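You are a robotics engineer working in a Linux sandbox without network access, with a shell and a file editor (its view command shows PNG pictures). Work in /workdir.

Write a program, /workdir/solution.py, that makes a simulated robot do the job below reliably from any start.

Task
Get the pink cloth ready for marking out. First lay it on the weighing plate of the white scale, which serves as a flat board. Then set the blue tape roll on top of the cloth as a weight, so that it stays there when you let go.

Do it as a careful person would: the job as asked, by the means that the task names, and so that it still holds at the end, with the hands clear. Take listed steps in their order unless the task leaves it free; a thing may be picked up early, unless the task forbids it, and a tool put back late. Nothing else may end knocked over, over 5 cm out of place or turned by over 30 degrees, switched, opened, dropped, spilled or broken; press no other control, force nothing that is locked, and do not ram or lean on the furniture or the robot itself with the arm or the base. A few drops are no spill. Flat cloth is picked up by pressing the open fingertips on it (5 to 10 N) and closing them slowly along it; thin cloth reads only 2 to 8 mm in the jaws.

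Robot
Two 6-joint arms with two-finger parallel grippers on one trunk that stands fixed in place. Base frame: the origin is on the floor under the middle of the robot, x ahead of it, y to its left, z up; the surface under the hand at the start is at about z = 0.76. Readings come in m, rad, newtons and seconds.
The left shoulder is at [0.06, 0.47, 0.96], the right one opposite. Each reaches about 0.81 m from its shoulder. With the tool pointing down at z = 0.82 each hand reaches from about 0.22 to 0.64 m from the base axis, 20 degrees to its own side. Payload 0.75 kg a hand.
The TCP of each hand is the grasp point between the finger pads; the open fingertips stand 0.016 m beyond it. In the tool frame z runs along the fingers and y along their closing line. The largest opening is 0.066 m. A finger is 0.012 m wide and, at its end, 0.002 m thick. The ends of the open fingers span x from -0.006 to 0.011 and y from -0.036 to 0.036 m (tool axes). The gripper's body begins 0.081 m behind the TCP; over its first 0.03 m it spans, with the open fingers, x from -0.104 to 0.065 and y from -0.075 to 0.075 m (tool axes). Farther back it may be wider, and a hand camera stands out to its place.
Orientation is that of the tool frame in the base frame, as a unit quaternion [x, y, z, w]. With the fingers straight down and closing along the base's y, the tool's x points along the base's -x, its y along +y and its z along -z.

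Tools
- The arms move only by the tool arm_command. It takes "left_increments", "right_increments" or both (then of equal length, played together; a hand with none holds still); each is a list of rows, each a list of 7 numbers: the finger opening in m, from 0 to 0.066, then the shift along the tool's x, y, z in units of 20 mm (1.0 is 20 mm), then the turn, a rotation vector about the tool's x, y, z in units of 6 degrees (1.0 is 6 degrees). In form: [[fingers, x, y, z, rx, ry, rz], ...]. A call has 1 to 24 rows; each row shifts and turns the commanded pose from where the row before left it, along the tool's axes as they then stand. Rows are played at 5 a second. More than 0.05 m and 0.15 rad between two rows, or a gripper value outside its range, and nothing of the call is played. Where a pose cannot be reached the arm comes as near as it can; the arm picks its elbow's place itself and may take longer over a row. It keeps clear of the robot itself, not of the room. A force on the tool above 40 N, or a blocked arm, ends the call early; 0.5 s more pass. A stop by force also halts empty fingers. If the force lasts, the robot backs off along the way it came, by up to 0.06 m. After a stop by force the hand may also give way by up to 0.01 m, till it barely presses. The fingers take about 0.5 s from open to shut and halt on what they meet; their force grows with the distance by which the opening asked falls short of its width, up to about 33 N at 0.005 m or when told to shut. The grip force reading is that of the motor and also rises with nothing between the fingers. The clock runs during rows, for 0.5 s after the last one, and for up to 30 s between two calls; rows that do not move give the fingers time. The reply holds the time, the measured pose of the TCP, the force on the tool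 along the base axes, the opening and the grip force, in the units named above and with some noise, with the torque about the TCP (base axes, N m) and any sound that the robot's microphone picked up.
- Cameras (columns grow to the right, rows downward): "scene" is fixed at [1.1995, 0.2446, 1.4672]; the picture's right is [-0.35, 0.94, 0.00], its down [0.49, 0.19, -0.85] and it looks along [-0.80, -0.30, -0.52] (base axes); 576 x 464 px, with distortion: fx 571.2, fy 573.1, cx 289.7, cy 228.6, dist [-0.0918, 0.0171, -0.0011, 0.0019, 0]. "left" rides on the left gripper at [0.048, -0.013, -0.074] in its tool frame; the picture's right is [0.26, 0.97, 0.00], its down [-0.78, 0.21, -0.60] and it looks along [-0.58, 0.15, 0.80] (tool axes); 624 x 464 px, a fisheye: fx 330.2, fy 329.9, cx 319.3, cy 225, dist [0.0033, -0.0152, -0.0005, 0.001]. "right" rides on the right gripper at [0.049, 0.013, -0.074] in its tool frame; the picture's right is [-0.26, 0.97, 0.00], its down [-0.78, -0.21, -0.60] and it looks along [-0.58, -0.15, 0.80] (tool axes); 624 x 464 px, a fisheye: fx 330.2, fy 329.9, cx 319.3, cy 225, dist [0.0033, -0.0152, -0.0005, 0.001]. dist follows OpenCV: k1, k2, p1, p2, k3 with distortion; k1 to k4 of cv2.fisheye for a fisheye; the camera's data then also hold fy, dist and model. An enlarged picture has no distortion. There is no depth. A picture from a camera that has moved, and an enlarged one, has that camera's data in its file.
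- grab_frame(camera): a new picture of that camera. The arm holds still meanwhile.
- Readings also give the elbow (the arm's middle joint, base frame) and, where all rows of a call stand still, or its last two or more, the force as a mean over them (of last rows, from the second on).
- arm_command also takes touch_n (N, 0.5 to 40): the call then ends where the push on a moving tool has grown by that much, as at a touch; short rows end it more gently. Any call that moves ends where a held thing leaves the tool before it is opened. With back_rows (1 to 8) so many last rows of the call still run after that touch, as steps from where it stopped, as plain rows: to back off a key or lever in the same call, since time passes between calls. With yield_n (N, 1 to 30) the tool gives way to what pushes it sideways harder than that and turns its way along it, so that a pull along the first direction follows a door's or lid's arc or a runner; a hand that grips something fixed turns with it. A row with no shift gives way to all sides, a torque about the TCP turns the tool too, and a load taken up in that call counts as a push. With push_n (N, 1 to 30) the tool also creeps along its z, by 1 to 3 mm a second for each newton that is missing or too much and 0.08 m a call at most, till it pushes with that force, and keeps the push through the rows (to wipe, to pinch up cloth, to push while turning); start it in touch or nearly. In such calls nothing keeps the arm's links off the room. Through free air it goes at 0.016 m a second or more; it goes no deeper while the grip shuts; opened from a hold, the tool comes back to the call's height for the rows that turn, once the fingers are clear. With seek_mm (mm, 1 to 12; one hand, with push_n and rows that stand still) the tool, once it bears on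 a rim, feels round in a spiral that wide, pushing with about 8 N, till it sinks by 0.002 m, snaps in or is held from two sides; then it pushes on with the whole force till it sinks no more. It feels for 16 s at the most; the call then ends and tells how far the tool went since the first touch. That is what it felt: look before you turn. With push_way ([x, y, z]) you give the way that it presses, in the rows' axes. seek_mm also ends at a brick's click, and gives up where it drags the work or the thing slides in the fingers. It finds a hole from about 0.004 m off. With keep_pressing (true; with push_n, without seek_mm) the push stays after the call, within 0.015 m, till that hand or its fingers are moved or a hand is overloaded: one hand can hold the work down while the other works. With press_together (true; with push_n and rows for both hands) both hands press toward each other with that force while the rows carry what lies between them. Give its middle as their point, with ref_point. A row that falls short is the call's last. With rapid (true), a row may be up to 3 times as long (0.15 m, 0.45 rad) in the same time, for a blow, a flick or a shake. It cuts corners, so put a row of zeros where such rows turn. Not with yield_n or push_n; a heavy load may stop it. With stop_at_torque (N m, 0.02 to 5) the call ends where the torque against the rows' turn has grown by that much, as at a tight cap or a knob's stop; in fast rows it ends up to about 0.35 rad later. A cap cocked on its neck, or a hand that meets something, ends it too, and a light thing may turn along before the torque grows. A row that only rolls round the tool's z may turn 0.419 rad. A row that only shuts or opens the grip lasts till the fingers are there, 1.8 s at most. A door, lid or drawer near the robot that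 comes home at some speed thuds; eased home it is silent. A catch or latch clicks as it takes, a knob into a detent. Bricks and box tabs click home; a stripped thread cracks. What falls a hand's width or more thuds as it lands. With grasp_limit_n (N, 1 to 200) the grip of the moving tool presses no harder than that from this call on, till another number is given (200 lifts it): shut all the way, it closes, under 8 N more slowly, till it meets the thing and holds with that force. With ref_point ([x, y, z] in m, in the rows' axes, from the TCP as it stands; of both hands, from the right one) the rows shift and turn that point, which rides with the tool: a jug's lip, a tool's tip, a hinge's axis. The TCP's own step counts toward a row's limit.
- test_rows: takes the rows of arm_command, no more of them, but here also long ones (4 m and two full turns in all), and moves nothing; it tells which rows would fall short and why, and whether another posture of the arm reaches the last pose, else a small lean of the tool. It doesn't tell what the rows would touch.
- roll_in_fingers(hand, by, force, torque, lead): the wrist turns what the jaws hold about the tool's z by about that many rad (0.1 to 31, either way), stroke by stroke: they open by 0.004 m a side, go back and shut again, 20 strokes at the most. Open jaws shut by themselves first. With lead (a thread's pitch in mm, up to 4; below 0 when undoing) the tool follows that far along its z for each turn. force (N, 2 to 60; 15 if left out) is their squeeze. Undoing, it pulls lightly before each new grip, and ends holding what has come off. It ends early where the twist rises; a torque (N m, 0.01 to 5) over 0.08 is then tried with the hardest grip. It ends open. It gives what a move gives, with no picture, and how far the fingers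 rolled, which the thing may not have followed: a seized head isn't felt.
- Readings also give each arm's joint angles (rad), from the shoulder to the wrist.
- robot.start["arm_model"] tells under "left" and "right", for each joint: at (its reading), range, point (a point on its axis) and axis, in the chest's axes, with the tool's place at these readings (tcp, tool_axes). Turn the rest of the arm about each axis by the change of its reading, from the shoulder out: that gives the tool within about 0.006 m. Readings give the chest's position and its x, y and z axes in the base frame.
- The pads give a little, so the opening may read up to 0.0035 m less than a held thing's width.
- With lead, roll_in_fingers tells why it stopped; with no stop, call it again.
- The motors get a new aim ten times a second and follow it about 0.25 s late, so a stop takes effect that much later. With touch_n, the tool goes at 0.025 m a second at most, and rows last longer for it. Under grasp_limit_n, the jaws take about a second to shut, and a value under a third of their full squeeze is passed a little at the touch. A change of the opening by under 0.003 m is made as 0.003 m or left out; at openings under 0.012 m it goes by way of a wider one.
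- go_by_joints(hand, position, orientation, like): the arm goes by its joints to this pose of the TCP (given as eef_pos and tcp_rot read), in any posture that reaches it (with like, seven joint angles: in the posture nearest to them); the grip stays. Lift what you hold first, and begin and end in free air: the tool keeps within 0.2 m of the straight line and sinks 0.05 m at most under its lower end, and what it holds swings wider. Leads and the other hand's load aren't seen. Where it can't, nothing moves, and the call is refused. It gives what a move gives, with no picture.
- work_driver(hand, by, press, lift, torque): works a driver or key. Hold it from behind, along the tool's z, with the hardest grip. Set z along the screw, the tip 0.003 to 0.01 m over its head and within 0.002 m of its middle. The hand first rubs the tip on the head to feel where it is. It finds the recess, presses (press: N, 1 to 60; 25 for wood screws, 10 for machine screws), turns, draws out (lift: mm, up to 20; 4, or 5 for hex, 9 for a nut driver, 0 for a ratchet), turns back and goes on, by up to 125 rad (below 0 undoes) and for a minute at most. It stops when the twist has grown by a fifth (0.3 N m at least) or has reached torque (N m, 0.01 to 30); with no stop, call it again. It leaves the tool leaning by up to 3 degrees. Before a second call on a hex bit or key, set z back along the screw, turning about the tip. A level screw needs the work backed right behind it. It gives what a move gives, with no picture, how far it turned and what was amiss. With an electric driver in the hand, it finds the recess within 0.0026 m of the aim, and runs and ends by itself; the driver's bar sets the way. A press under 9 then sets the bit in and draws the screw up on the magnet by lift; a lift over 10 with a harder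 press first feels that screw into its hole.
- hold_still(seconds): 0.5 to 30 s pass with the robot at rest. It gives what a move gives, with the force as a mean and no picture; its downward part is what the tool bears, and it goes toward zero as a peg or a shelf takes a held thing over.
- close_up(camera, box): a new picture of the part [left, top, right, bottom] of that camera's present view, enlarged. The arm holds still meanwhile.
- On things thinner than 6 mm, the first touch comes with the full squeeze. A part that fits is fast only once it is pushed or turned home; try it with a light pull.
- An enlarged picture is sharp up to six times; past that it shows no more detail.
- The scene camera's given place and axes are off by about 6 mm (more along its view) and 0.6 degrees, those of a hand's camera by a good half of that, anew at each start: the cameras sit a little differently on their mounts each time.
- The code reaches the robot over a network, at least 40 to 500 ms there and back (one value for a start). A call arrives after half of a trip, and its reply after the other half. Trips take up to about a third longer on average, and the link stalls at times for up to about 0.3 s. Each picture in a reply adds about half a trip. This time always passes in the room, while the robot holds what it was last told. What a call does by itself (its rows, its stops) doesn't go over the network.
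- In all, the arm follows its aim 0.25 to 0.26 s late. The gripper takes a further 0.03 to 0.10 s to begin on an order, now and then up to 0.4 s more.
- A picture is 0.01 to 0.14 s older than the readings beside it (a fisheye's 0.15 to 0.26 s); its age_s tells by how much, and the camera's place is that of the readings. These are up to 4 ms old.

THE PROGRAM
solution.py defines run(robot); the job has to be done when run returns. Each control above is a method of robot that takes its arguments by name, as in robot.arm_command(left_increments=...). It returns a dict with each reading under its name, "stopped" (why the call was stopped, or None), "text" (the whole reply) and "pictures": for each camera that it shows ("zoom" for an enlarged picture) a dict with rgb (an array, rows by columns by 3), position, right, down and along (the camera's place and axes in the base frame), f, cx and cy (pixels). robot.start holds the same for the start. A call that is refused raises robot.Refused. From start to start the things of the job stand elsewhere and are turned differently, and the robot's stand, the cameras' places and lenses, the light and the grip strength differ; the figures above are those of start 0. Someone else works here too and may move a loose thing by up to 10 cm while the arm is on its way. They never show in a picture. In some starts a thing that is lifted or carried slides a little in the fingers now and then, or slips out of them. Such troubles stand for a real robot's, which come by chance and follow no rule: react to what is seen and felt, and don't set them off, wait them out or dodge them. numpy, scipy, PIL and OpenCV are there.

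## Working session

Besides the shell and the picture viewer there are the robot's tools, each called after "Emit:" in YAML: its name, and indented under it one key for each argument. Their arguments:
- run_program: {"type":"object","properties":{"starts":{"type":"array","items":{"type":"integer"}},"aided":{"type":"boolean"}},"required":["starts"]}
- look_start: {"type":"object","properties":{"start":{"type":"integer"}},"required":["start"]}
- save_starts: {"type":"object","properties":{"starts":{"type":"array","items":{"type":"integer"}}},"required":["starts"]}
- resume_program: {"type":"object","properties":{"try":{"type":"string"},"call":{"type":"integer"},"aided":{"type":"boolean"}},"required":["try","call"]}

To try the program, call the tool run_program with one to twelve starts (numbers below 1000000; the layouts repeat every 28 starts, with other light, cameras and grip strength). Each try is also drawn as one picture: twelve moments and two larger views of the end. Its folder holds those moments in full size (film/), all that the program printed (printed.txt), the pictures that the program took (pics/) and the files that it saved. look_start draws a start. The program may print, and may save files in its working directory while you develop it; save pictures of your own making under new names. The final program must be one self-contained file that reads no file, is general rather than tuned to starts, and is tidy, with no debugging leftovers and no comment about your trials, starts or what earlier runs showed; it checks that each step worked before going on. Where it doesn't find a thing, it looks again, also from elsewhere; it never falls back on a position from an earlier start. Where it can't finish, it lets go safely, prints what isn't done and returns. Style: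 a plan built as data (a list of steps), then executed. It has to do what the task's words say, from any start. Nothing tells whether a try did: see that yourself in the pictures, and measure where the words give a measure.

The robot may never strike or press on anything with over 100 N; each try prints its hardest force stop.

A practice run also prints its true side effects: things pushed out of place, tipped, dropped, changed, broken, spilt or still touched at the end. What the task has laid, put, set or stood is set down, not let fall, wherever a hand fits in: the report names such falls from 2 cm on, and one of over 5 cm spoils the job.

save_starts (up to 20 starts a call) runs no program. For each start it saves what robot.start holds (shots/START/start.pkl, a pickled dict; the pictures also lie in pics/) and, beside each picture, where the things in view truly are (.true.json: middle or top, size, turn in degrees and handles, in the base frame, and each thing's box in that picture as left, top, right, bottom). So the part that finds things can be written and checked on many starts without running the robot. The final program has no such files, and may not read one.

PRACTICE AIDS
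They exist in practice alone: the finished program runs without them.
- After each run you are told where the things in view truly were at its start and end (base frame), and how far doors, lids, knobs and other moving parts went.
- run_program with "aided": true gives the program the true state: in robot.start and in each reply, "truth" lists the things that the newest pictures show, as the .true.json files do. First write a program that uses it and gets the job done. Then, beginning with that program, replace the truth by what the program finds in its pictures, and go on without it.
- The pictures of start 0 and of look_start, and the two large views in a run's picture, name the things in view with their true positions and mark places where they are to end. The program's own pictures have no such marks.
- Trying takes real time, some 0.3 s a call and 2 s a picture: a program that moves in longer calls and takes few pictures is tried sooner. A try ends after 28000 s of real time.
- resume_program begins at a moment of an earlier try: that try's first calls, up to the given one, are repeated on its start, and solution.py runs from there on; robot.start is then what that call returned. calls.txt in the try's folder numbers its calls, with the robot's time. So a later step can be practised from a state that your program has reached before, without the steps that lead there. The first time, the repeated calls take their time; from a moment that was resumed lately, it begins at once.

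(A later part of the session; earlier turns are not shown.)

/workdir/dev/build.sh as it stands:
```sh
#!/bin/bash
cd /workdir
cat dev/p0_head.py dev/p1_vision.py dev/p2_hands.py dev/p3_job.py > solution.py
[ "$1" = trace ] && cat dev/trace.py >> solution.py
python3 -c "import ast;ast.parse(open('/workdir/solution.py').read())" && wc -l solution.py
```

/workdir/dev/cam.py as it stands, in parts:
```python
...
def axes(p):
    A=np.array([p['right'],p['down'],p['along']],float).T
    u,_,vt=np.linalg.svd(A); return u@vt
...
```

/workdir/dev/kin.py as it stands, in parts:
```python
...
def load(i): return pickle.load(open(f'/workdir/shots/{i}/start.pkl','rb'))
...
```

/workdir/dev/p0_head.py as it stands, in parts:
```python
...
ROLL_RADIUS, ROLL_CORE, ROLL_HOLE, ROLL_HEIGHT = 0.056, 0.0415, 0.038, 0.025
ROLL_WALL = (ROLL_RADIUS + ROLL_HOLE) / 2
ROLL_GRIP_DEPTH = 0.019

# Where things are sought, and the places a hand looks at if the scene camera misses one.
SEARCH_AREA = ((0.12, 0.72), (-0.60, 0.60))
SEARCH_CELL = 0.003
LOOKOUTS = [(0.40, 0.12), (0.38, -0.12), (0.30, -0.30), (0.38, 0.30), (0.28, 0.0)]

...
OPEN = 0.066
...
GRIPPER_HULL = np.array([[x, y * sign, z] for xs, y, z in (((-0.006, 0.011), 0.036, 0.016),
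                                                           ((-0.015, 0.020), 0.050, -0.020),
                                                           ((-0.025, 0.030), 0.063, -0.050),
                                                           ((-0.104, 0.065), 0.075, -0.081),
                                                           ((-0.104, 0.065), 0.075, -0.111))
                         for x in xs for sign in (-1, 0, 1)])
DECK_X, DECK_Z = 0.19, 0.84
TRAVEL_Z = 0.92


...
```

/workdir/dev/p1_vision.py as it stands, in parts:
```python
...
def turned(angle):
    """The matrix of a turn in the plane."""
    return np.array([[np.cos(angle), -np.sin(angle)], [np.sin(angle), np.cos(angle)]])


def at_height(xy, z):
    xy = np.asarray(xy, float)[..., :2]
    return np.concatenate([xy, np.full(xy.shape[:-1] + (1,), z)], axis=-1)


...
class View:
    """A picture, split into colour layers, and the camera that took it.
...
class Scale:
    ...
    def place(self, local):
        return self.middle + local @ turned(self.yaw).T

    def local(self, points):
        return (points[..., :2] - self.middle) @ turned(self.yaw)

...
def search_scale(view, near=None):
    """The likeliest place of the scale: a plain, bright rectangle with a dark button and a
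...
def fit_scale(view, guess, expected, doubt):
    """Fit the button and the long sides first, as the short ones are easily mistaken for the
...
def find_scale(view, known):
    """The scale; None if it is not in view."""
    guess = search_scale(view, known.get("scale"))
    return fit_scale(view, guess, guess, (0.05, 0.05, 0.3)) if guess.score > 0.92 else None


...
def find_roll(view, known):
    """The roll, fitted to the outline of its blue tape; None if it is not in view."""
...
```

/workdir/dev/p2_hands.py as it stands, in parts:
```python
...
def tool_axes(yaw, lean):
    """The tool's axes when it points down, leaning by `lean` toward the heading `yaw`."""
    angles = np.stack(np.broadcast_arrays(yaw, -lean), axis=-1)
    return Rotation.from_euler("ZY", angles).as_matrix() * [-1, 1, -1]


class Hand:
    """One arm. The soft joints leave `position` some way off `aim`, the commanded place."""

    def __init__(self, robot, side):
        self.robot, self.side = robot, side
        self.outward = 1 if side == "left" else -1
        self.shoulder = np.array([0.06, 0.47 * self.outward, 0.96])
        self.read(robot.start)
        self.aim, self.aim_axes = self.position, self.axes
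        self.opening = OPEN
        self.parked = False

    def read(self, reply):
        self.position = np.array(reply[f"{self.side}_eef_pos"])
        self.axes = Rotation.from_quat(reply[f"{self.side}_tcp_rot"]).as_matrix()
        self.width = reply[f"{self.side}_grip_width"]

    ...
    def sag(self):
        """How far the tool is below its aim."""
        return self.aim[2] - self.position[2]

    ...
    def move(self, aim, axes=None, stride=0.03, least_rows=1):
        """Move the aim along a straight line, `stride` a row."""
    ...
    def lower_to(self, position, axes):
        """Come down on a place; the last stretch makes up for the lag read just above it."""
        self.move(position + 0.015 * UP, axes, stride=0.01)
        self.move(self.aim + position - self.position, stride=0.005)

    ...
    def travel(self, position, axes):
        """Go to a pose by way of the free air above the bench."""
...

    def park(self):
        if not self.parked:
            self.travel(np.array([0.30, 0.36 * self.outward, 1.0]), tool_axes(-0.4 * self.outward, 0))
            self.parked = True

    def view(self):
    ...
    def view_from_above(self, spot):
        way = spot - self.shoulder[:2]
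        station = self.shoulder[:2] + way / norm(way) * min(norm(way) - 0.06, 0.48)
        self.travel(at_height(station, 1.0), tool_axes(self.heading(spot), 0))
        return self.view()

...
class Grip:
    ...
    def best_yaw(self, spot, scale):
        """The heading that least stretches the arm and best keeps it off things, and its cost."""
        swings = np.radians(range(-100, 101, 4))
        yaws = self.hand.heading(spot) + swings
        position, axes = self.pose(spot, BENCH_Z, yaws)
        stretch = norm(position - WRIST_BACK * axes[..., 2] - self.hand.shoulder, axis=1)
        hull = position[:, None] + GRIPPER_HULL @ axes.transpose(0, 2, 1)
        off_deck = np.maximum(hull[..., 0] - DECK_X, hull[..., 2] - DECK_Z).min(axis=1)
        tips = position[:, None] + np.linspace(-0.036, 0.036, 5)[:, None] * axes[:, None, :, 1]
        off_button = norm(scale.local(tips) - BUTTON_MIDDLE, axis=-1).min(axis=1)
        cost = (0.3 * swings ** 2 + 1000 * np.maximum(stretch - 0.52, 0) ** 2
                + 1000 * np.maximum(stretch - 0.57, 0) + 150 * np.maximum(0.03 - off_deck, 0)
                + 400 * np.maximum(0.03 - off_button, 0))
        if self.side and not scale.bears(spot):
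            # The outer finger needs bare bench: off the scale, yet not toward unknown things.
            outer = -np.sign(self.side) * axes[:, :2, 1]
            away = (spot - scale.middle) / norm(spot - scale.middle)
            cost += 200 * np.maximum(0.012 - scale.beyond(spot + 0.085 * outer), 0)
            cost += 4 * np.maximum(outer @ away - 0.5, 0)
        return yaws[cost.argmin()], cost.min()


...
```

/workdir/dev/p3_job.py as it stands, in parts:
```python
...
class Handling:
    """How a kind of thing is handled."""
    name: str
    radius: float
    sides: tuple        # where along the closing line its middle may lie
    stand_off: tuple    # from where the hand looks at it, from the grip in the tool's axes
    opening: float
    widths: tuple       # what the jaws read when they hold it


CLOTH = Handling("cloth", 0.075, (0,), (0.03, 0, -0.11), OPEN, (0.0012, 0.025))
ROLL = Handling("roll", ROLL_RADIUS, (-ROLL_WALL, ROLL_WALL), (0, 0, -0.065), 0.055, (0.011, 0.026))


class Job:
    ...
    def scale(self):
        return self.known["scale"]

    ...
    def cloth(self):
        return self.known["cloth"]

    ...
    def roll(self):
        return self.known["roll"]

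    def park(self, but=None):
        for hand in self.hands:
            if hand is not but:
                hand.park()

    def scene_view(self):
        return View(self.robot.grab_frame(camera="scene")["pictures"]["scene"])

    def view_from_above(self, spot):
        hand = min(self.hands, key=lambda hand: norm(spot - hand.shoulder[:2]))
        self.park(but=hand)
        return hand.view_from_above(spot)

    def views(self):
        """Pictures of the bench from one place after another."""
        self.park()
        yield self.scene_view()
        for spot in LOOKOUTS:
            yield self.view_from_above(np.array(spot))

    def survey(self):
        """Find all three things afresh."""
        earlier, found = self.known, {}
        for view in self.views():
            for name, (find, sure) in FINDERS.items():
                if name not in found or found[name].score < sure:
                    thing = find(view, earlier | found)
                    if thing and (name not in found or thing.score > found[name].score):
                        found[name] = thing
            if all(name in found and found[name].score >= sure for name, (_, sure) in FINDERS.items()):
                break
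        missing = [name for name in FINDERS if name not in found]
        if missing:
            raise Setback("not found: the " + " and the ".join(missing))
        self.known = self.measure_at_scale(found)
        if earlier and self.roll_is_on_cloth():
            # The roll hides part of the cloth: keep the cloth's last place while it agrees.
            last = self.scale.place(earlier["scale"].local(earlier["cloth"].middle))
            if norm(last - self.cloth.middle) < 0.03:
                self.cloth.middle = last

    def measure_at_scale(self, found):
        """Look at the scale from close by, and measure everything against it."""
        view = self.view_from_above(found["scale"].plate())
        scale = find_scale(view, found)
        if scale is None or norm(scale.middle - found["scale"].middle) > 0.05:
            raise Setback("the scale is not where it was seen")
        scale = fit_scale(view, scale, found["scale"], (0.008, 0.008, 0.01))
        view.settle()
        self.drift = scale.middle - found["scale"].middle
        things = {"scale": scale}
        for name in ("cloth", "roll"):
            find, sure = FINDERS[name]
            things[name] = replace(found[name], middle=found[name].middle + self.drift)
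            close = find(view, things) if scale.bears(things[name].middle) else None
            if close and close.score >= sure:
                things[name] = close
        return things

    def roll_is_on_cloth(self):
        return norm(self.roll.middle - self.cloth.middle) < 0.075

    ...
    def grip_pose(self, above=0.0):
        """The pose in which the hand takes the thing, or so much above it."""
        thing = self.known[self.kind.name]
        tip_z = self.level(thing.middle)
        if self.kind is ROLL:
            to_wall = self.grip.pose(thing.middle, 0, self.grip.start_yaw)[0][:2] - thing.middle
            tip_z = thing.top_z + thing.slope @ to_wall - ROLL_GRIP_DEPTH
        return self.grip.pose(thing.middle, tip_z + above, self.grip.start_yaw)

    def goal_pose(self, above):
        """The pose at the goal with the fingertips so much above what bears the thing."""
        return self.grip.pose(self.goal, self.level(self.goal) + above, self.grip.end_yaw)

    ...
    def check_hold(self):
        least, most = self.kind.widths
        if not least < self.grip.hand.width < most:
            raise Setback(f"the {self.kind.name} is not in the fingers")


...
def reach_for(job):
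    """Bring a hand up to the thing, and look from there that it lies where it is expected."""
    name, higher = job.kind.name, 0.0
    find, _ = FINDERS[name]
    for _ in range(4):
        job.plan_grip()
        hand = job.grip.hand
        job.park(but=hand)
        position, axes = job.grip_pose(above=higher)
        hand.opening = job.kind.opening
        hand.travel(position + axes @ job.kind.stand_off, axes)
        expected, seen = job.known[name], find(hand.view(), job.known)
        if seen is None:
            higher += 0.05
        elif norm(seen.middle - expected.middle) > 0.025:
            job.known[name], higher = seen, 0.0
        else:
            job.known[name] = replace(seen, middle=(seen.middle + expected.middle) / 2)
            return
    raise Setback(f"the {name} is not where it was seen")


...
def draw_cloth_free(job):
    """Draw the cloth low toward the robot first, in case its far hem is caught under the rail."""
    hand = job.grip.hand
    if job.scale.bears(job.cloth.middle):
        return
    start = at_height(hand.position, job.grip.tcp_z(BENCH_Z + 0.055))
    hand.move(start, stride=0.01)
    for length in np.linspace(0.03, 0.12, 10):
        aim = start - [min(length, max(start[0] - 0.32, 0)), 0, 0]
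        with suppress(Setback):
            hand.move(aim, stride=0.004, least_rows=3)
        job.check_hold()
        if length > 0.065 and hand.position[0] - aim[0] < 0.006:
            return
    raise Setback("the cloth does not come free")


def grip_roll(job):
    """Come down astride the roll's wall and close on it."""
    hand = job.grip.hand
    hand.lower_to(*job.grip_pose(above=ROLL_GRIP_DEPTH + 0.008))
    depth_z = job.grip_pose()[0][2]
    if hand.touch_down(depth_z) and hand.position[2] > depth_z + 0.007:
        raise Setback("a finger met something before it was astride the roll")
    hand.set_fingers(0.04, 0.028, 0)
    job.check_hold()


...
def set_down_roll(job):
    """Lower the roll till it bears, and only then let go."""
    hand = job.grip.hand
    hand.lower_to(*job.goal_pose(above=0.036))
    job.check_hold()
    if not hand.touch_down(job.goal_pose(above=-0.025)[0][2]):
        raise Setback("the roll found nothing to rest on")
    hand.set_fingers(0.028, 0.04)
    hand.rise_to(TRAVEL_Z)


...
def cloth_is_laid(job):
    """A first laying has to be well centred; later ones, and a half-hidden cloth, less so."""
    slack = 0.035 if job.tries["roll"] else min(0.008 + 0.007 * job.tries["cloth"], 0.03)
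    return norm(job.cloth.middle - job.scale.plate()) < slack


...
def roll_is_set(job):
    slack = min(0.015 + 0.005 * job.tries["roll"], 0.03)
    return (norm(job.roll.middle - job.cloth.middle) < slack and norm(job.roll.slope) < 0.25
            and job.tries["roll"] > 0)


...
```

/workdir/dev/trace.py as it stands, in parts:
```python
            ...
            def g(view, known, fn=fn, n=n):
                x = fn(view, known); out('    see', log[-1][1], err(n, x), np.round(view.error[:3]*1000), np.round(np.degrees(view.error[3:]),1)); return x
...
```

View /workdir/viz/a.png

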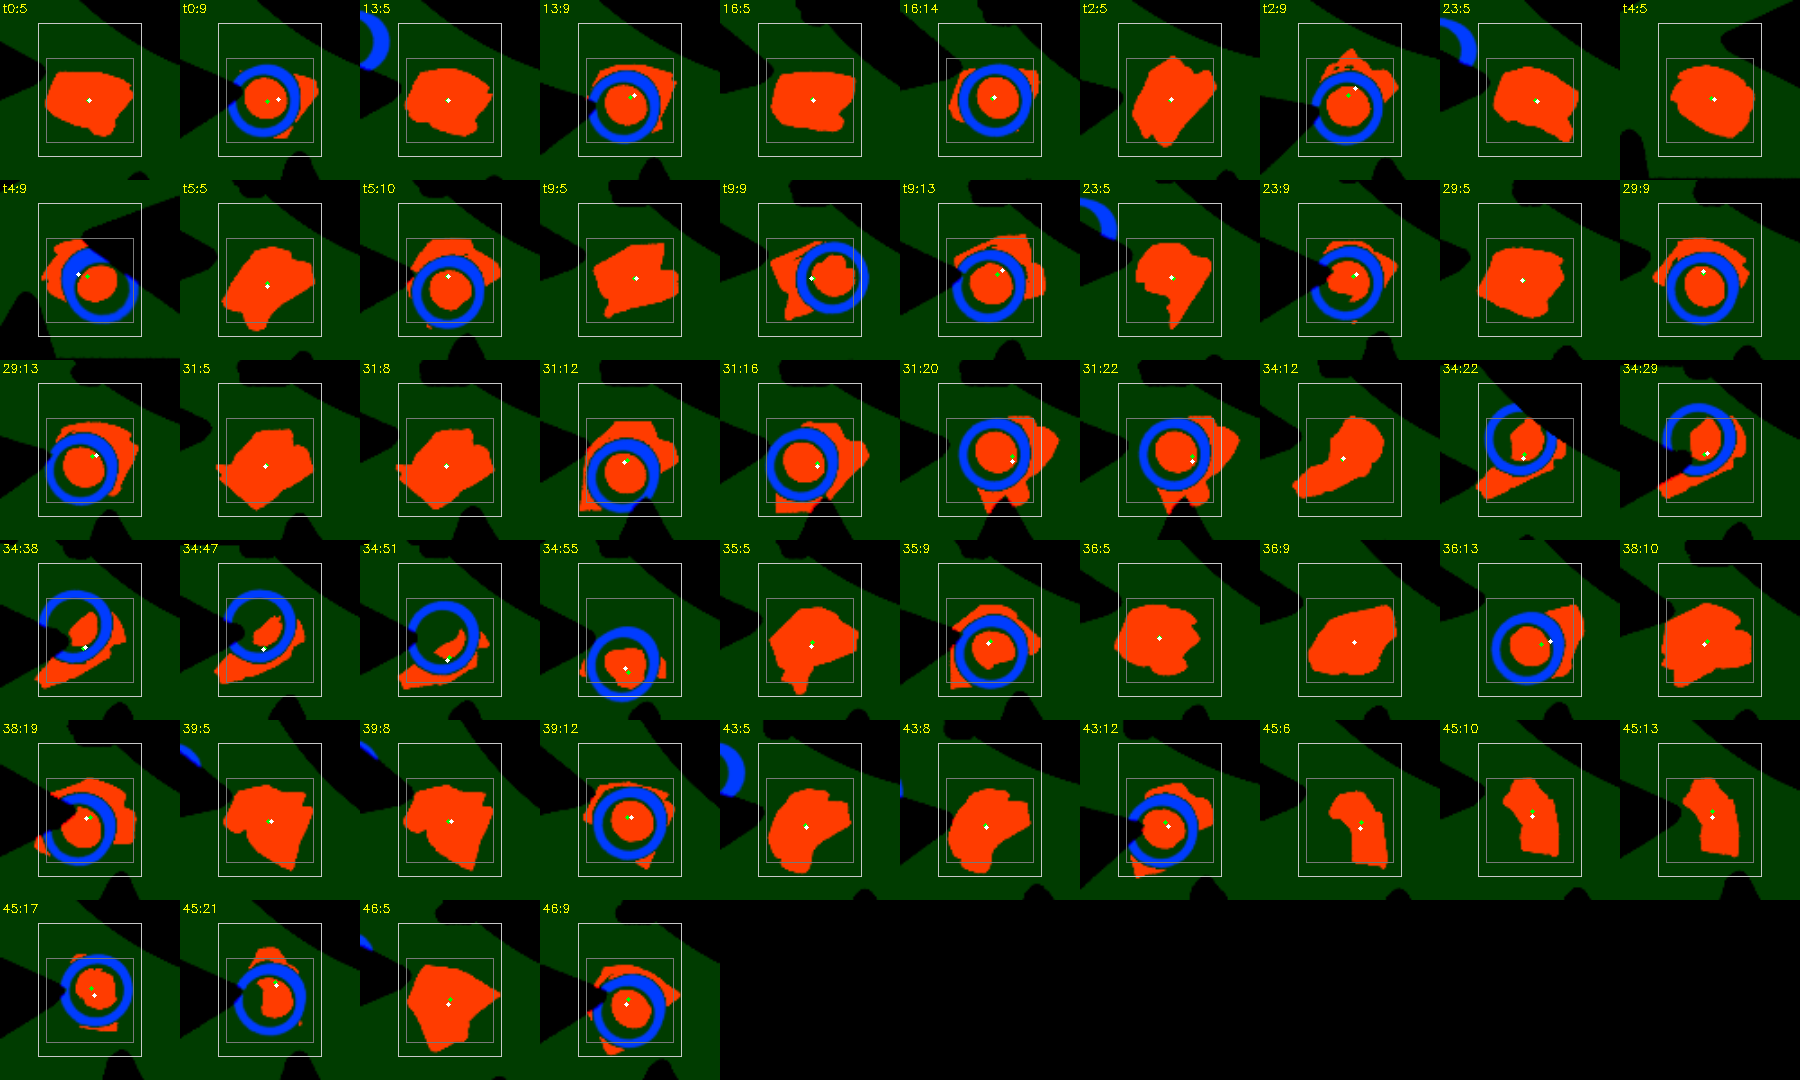

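```bash
cd /workdir && cat > dev/ev10.py <<'EOF'
import re,glob,pickle,numpy as np
exec(''.join(open(f'/workdir/dev/{p}.py').read() for p in ('p0_head','p1_vision')))
np.set_printoptions(precision=0,suppress=True,linewidth=200)
num=lambda s:np.array([float(x) for x in s.split()])
rows=[]
for d in sorted(glob.glob('/workdir/runs/01[12]*')):
    if d.endswith(('42','011_start23','start9')): continue
    L=open(d+'/trace.txt').read().split('\n'); log=pickle.load(open(d+'/log.pkl','rb')); n=-1; st=None; sv=None
    for l in L:
        if l.startswith('SURVEY'): last=sv; sv={k:num(v) for k,v in re.findall(r'(scale|cloth|roll) \[(.*?)\]',l)}
        m=re.match(r'\s+see (left|right) roll \[(.*?)\]',l)
        if m and st is None: close=num(m.group(2))
        if l.startswith('GRIP') and 'roll' in l and st is None: g=num(re.search(r'\[(.*?)\]',l).group(1)); used=num(re.search(r'roll \[(.*?)\]',l).group(1)); hand=l.split()[1][0]
        if 'set_down_roll' in l and st is None: st=1; goal_err=sv['cloth']
    # pictures: the follow_scale with the ring, and the surveys round it
    i=[i for i,x in enumerate(log) if x[0]=='follow_scale' and x[3]['masking tape']['centre'][2]>0.8][0]
    j=[j for j in range(i) if log[j][0]=='survey' and log[j][1]=='scene'][-1]; jh=[q for q in range(i) if log[q][0]=='survey'][-1]
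    T=log[j][3]; sc=T['kitchen scale']; tr=Scale(np.array(sc['centre'][:2]),np.radians(sc['yaw']+90),1)
    v=View(log[j][2]); ss=find_scale(v,{'scale':tr}); rr=find_roll(v,{'scale':ss})
    vh=View(log[jh][2],log[jh][4]); s=find_scale(vh,{'scale':ss}); free=(s.middle-tr.middle)*1000; s=fit_scale(vh,s,ss,(0.008,0.008,0.01))
    e=(np.array(log[i+1][3]['masking tape']['centre'][:2])-T['pink cloth']['centre'][:2])*1000-goal_err
    rel=((ss.middle-tr.middle)-(rr.middle-T['masking tape']['centre'][:2]))*1000; ab=(s.middle-tr.middle)*1000
    y0,y1=np.radians(g[1:]); x0=np.array([np.cos(y0),np.sin(y0)]); x1=np.array([np.cos(y1),np.sin(y1)])
    e2=e-((close-used)@x0)*x1          # had the close look been trusted fully
    rows.append([e2,e2+ab,e2+close+rel,e2+(ab+close+rel)/2,e2+free])
    print(d[-7:],hand,g,'hand',e2,'fwd %.0f'%(e2@x1),'abs',ab,'free',free,'close',close,'rel',rel)
r=np.array(rows); print('hand / absolute / relative / mean / free: rms',np.sqrt((r**2).sum(-1).mean(0)).round(1).tolist(),'max',np.sqrt((r**2).sum(-1)).max(0).round(1).tolist(),'mean',r.mean(0).round(1).tolist())
EOF
python3 dev/ev10.py
```

```text
_start0 l [ 30. -52. -45.] hand [ 3. -8.] fwd 8 abs [-3. -0.] free [-3.  1.] close [-1.  8.] rel [0. 1.]
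start13 l [ 12. -31. -44.] hand [ 3. -6.] fwd 6 abs [ 5. -2.] free [ 3. -0.] close [6. 7.] rel [-0.  2.]
start16 r [24. 98. 41.] hand [1. 4.] fwd 3 abs [-4.  5.] free [-4.  5.] close [-3.  3.] rel [3. 2.]
_start2 l [ 18. -32. -41.] hand [ 5. -4.] fwd 7 abs [ 6. -2.] free [ 1. -5.] close [2. 2.] rel [-0.  1.]
_start4 r [24. 48. 24.] hand [6. 2.] fwd 6 abs [0. 2.] free [-1.  1.] close [-3. -2.] rel [-4.  4.]
_start5 l [ 26. -42. -44.] hand [0. 8.] fwd -5 abs [ 1. -3.] free [3. 0.] close [8. 2.] rel [2. 4.]
start23 l [ 10. -63. -50.] hand [ 4. -6.] fwd 7 abs [-2.  1.] free [ 4. -2.] close [4. 2.] rel [-1.  3.]
start29 r [24. 52. 35.] hand [5. 6.] fwd 7 abs [ 8. -2.] free [ 7. -2.] close [ 2. -5.] rel [-1. -0.]
start31 l [ 22. -32. -46.] hand [10.  1.] fwd 6 abs [ 3. -6.] free [ 6. -7.] close [ 3. -8.] rel [-4. -1.]
start34 l [ 20. -72. -53.] hand [-9. -8.] fwd 1 abs [-6.  1.] free [-5.  2.] close [4. 9.] rel [4. 3.]
start35 l [  8. -58. -43.] hand [ 4. -0.] fwd 3 abs [1. 1.] free [ 0. -1.] close [-1.  3.] rel [-0.  0.]
start36 r [18. 76. 32.] hand [ 7. -8.] fwd 2 abs [-2. -1.] free [ 5. -3.] close [-1.  3.] rel [2. 0.]
start38 l [ 20. -64. -51.] hand [-1.  2.] fwd -2 abs [ 3. -1.] free [-1. -4.] close [ 1. -3.] rel [ 1. -4.]
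start39 r [12. 70. 38.] hand [4. 2.] fwd 4 abs [-4.  1.] free [-2.  4.] close [-3. -2.] rel [0. 0.]
start43 l [ 12. -31. -40.] hand [11. -9.] fwd 14 abs [ 5. -2.] free [ 2. -3.] close [3. 3.] rel [-2.  1.]
start45 r [32. 83. 43.] hand [-14.   7.] fwd -5 abs [-4. -0.] free [-6. -2.] close [3. 4.] rel [1. 1.]
start46 l [ 22. -46. -49.] hand [3. 0.] fwd 2 abs [1. 6.] free [6. 3.] close [3. 4.] rel [2. 0.]
hand / absolute / relative / mean / free: rms [8.5, 11.1, 9.0, 9.2, 11.8] max [15.7, 19.3, 17.1, 16.9, 21.1] mean [[2.5, -0.9], [3.1, -1.2], [4.2, 1.8], [3.7, 0.3], [3.4, -1.6]]
```

Emit:
save_starts:
  starts: [100,101,102,103,104,105,106,107,108,109,110,111,112,113,114,115,116,117,118,119]

```text
shots/100: start.pkl, pics/000_scene.true.json, pics/000_right.true.json, pics/000_left.true.json
shots/101: start.pkl, pics/000_scene.true.json, pics/000_right.true.json, pics/000_left.true.json
shots/102: start.pkl, pics/000_scene.true.json, pics/000_right.true.json, pics/000_left.true.json
shots/103: start.pkl, pics/000_scene.true.json, pics/000_right.true.json, pics/000_left.true.json
shots/104: start.pkl, pics/000_scene.true.json, pics/000_right.true.json, pics/000_left.true.json
shots/105: start.pkl, pics/000_scene.true.json, pics/000_right.true.json, pics/000_left.true.json
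shots/106: start.pkl, pics/000_scene.true.json, pics/000_right.true.json, pics/000_left.true.json
shots/107: start.pkl, pics/000_scene.true.json, pics/000_right.true.json, pics/000_left.true.json
shots/108: start.pkl, pics/000_scene.true.json, pics/000_right.true.json, pics/000_left.true.json
shots/109: start.pkl, pics/000_scene.true.json, pics/000_right.true.json, pics/000_left.true.json
shots/110: start.pkl, pics/000_scene.true.json, pics/000_right.true.json, pics/000_left.true.json
shots/111: start.pkl, pics/000_scene.true.json, pics/000_right.true.json, pics/000_left.true.json
shots/112: start.pkl, pics/000_scene.true.json, pics/000_right.true.json, pics/000_left.true.json
shots/113: start.pkl, pics/000_scene.true.json, pics/000_right.true.json, pics/000_left.true.json
shots/114: start.pkl, pics/000_scene.true.json, pics/000_right.true.json, pics/000_left.true.json
shots/115: start.pkl, pics/000_scene.true.json, pics/000_right.true.json, pics/000_left.true.json
shots/116: start.pkl, pics/000_scene.true.json, pics/000_right.true.json, pics/000_left.true.json
shots/117: start.pkl, pics/000_scene.true.json, pics/000_right.true.json, pics/000_left.true.json
shots/118: start.pkl, pics/000_scene.true.json, pics/000_right.true.json, pics/000_left.true.json
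shots/119: start.pkl, pics/000_scene.true.json, pics/000_right.true.json, pics/000_left.true.json
```

```bash
cd /workdir && python3 - <<'EOF'
import pickle,glob,numpy as np
np.set_printoptions(precision=2,suppress=True)
o=[]
for d in sorted(glob.glob('shots/1??')): o.append(np.array(pickle.load(open(d+'/start.pkl','rb'))['pictures']['scene']['position']))
for d in sorted(glob.glob('runs/012*')): o.append(np.array(pickle.load(open(d+'/log.pkl','rb'))[0][2]['position']))
print(*[x for x in o if abs(x[1])>0.4 or x[0]<0.55],len(o))
print(pickle.load(open('runs/012_start42/log.pkl','rb'))[0][2]['position'])
EOF
```

```text
[0.97 0.41 1.59] [-0.13  0.4   1.43] [ 0.01 -0.4   1.51] [0.31 0.66 1.37] [-0.18  0.48  1.37] [-0.13  0.45  1.43] [0.67 0.41 1.35] [-0.23 -0.31  1.43] [0.46 0.77 1.65] 32
[0.46 0.77 1.65]
```

```bash
cd /workdir && python3 - <<'EOF'
import pickle
exec(''.join(open(f'/workdir/dev/{p}.py').read() for p in ('p0_head','p1_vision')))
for d,idx in (('012_start34',(15,16,22,29,38,47,51)),('011_start2',(3,7)),('012_start31',(14,18,20)),('011_start13',(3,7)),('011_start5',(3,8))):
    L=pickle.load(open(f'runs/{d}/log.pkl','rb')); o=[]
    for i in idx:
        tag,cam,pic,T,tcp=L[i]; sc=T['kitchen scale']; tr=Scale(np.array(sc['centre'][:2]),np.radians(sc['yaw']+90),1)
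        g=search_scale(View(pic,tcp),tr); o.append(f'{i}{tag[:3]}/{cam[0]} {g.score:.2f} {np.round((g.middle-tr.middle)*1000)}')
    print(d,*o,sep=' | ')
EOF
```

```text
012_start34 | 15fol/s 1.01 [-3. -2.] | 16sur/s 1.10 [-3. -2.] | 22sur/l 1.14 [-24.   4.] | 29sur/l 1.45 [-27.   1.] | 38sur/l 1.35 [-27.   1.] | 47sur/l 1.43 [-27.   4.] | 51sur/l 1.34 [-21.   1.]
011_start2 | 3fol/s 0.70 [-25. -19.] | 7fol/s 0.72 [ 8. -1.]
012_start31 | 14fol/s 1.39 [-4. -7.] | 18fol/s 1.49 [-4. -7.] | 20sur/l 1.33 [11. 14.]
011_start13 | 3fol/s 1.03 [ 8. -4.] | 7fol/s 1.28 [11. -7.]
011_start5 | 3fol/s 1.13 [ 3. -4.] | 8fol/s 1.03 [-3. -7.]
```

```bash
cd /workdir && python3 - <<'EOF'
def edit(p,pairs):
    s=open(p).read()
    for a,b in pairs:
        assert s.count(a)==1,(p,a,s.count(a))
        s=s.replace(a,b)
    open(p,'w').write(s)
edit('dev/p0_head.py',[
('ROLL_GRIP_DEPTH = 0.019\n',''),
('''# Where things are sought, and the places a hand looks at if the scene camera misses one.
''','''# Where things are sought. If the scene camera misses one, the hands wait elsewhere (these are
# the left one's places), and then look at the bench themselves.
'''),
('LOOKOUTS = ','PARKING = [(0.30, 0.36), (0.30, 0.62), (0.20, 0.18)]\nLOOKOUTS = '),
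('TRAVEL_Z = 0.92\n','TRAVEL_Z, LOOK_Z = 0.92, 1.0\nCREEP = 0.004  # how far the soft arm slides ahead as it comes to bear on something\n'),
])
edit('dev/p2_hands.py',[
('''class Hand:
''','''def off_deck(position, axes):
    """How far the gripper stays clear of the robot's deck in this pose, or in each of these."""
    hull = position[..., None, :] + GRIPPER_HULL @ np.swapaxes(axes, -1, -2)
    return np.maximum(hull[..., 0] - DECK_X, hull[..., 2] - DECK_Z).min(axis=-1)


class Hand:
'''),
('''        self.opening = OPEN
        self.parked = False
''','''        self.opening = OPEN
        self.parked_at = None
'''),
('''        self.parked = False
        for first''','''        self.parked_at = None
        for first'''),
('''    def park(self):
        if not self.parked:
            self.travel(np.array([0.30, 0.36 * self.outward, 1.0]), tool_axes(-0.4 * self.outward, 0))
            self.parked = True
''','''    def park(self, place=PARKING[0]):
        if self.parked_at != place:
            position = np.array([place[0], place[1] * self.outward, LOOK_Z])
            self.travel(position, tool_axes(-0.4 * self.outward, 0))
            self.parked_at = place
'''),
('at_height(station, 1.0)','at_height(station, LOOK_Z)'),
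('''        hull = position[:, None] + GRIPPER_HULL @ axes.transpose(0, 2, 1)
        off_deck = np.maximum(hull[..., 0] - DECK_X, hull[..., 2] - DECK_Z).min(axis=1)
''',''),
('''                + 1000 * np.maximum(stretch - 0.57, 0) + 150 * np.maximum(0.03 - off_deck, 0)
''','''                + 1000 * np.maximum(stretch - 0.57, 0)
                + 150 * np.maximum(0.03 - off_deck(position, axes), 0)
'''),
])
edit('dev/p3_job.py',[
('''    stand_off: tuple    # from where the hand looks at it, from the grip in the tool's axes
''','''    stand_off: tuple    # from where the hand looks at it, from the grip in the tool's axes
    trust: float        # how much that look counts against the survey
'''),
('''CLOTH = Handling("cloth", 0.075, (0,), (0.03, 0, -0.11), OPEN, (0.0012, 0.025))
ROLL = Handling("roll", ROLL_RADIUS, (-ROLL_WALL, ROLL_WALL), (0, 0, -0.065), 0.055, (0.011, 0.026))
''','''CLOTH = Handling("cloth", radius=0.075, sides=(0,), stand_off=(0.03, 0, -0.11), trust=0.35,
                 opening=OPEN, widths=(0.0012, 0.025))
ROLL = Handling("roll", radius=ROLL_RADIUS, sides=(-ROLL_WALL, ROLL_WALL),
                stand_off=(0, 0, -0.065), trust=1.0, opening=0.055, widths=(0.011, 0.026))
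'''),
('''        self.park()
        yield self.scene_view()
''','''        for place in PARKING:
            for hand in self.hands:
                hand.park(place)
            yield self.scene_view()
'''),
('''    def park(self, but=None):
        for hand in self.hands:
            if hand is not but:
                hand.park()
''','''    def make_way_for(self, hand):
        for other in self.hands:
            if other is not hand:
                other.park()
'''),
('''        self.park(but=hand)
        return hand.view_from_above''','''        self.make_way_for(hand)
        return hand.view_from_above'''),
('        job.park(but=hand)\n','        job.make_way_for(hand)\n'),
('''        earlier, found = self.known, {}
''','''        found = {}
'''),
('find(view, earlier | found)','find(view, self.known | found)'),
('''        if earlier and self.roll_is_on_cloth():
            # The roll hides part of the cloth: keep the cloth's last place while it agrees.
            last = self.scale.place(earlier["scale"].local(earlier["cloth"].middle))
            if norm(last - self.cloth.middle) < 0.03:
                self.cloth.middle = last
''',''),
('found["scale"].middle) > 0.05:','found["scale"].middle) > 0.04:'),
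('''            tip_z = thing.top_z + thing.slope @ to_wall - ROLL_GRIP_DEPTH
''','''            # On the cloth the grip is shallow, lest the fingers take the cloth along.
            depth = 0.013 if self.roll_is_on_cloth() else 0.019
            tip_z = thing.top_z + thing.slope @ to_wall - depth
'''),
('''        elif norm(seen.middle - expected.middle) > 0.025:
            job.known[name], higher = seen, 0.0
        else:
            job.known[name] = replace(seen, middle=(seen.middle + expected.middle) / 2)
            return
''','''            continue
        offset = seen.middle - expected.middle
        if norm(offset) < 0.02 / job.kind.trust ** 0.7:
            # A small offset is largely the readings' own error, which holds at the goal too.
            job.known[name] = replace(seen, middle=expected.middle + job.kind.trust * offset)
            job.goal = job.goal + job.kind.trust * offset / 2
            return
        job.known[name], higher = seen, 0.0
'''),
('''    for length in np.linspace(0.03, 0.12, 10):
        aim = start - [min(length, max(start[0] - 0.32, 0)), 0, 0]
        with suppress(Setback):
            hand.move(aim, stride=0.004, least_rows=3)
        job.check_hold()
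        if length > 0.065 and hand.position[0] - aim[0] < 0.006:
            return
''','''    aim = start
    for length in np.linspace(0.03, 0.14, 12):
        if off_deck(start - [length, 0, hand.sag()], hand.aim_axes) > 0.015:
            aim = start - [length, 0, 0]
        with suppress(Setback):
            hand.move(aim, stride=0.004, least_rows=3)
        job.check_hold()
        if length > 0.065 and hand.position[0] - aim[0] < 0.006:
            return
'''),
('above=ROLL_GRIP_DEPTH + 0.008','above=0.027'),
('''    hand.lower_to(*job.goal_pose(above=0.036))
''','''    position, axes = job.goal_pose(above=0.036)
    hand.lower_to(position - CREEP * at_height(turned(job.grip.end_yaw)[:, 0], 0), axes)
'''),
('''    slack = 0.035 if job.tries["roll"] else min''','''    slack = 0.035 if job.roll_is_on_cloth() else min'''),
('''    slack = min(0.015 + 0.005 * job.tries["roll"], 0.03)
    return (norm(job.roll.middle - job.cloth.middle) < slack and norm(job.roll.slope) < 0.25
            and job.tries["roll"] > 0)
''','''    """The roll lies level, with the cloth's middle well inside its hole."""
    slack = min(0.024 + 0.004 * job.tries["roll"], 0.035)
    return norm(job.roll.middle - job.cloth.middle) < slack and norm(job.roll.slope) < 0.25
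'''),
])
edit('dev/p3_job.py',[
('        if norm(offset) < 0.02 / job.kind.trust ** 0.7:','        if norm(offset) < job.kind.scatter:'),
('''    trust: float        # how much that look counts against the survey
''','''    trust: float        # how much that look counts against the survey
    scatter: float      # how far the two may differ if it has not been moved
'''),
('''trust=0.35,
                 opening=OPEN''','''trust=0.35,
                 scatter=0.042, opening=OPEN'''),
('''                stand_off=(0, 0, -0.065), trust=1.0, opening=0.055, widths=(0.011, 0.026))''','''                stand_off=(0, 0, -0.065), trust=1.0, scatter=0.025, opening=0.055,
                widths=(0.011, 0.026))'''),
])
EOF
dev/build.sh trace; sed -n '/^    def survey/,/^    def roll_is_on/p' dev/p3_job.py
```

```text
1019 solution.py
    def survey(self):
        """Find all three things afresh."""
        found = {}
        for view in self.views():
            for name, (find, sure) in FINDERS.items():
                if name not in found or found[name].score < sure:
                    thing = find(view, self.known | found)
                    if thing and (name not in found or thing.score > found[name].score):
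                        found[name] = thing
            if all(name in found and found[name].score >= sure for name, (_, sure) in FINDERS.items()):
                break
        missing = [name for name in FINDERS if name not in found]
        if missing:
            raise Setback("not found: the " + " and the ".join(missing))
        self.known = self.measure_at_scale(found)

    def measure_at_scale(self, found):
        """Look at the scale from close by, and measure everything against it."""
        view = self.view_from_above(found["scale"].plate())
        scale = find_scale(view, found)
        if scale is None or norm(scale.middle - found["scale"].middle) > 0.04:
            raise Setback("the scale is not where it was seen")
        scale = fit_scale(view, scale, found["scale"], (0.008, 0.008, 0.01))
        view.settle()
        self.drift = scale.middle - found["scale"].middle
        things = {"scale": scale}
        for name in ("cloth", "roll"):
            find, sure = FINDERS[name]
            things[name] = replace(found[name], middle=found[name].middle + self.drift)
            close = find(view, things) if scale.bears(things[name].middle) else None
            if close and close.score >= sure:
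                things[name] = close
        return things

    def roll_is_on_cloth(self):
```

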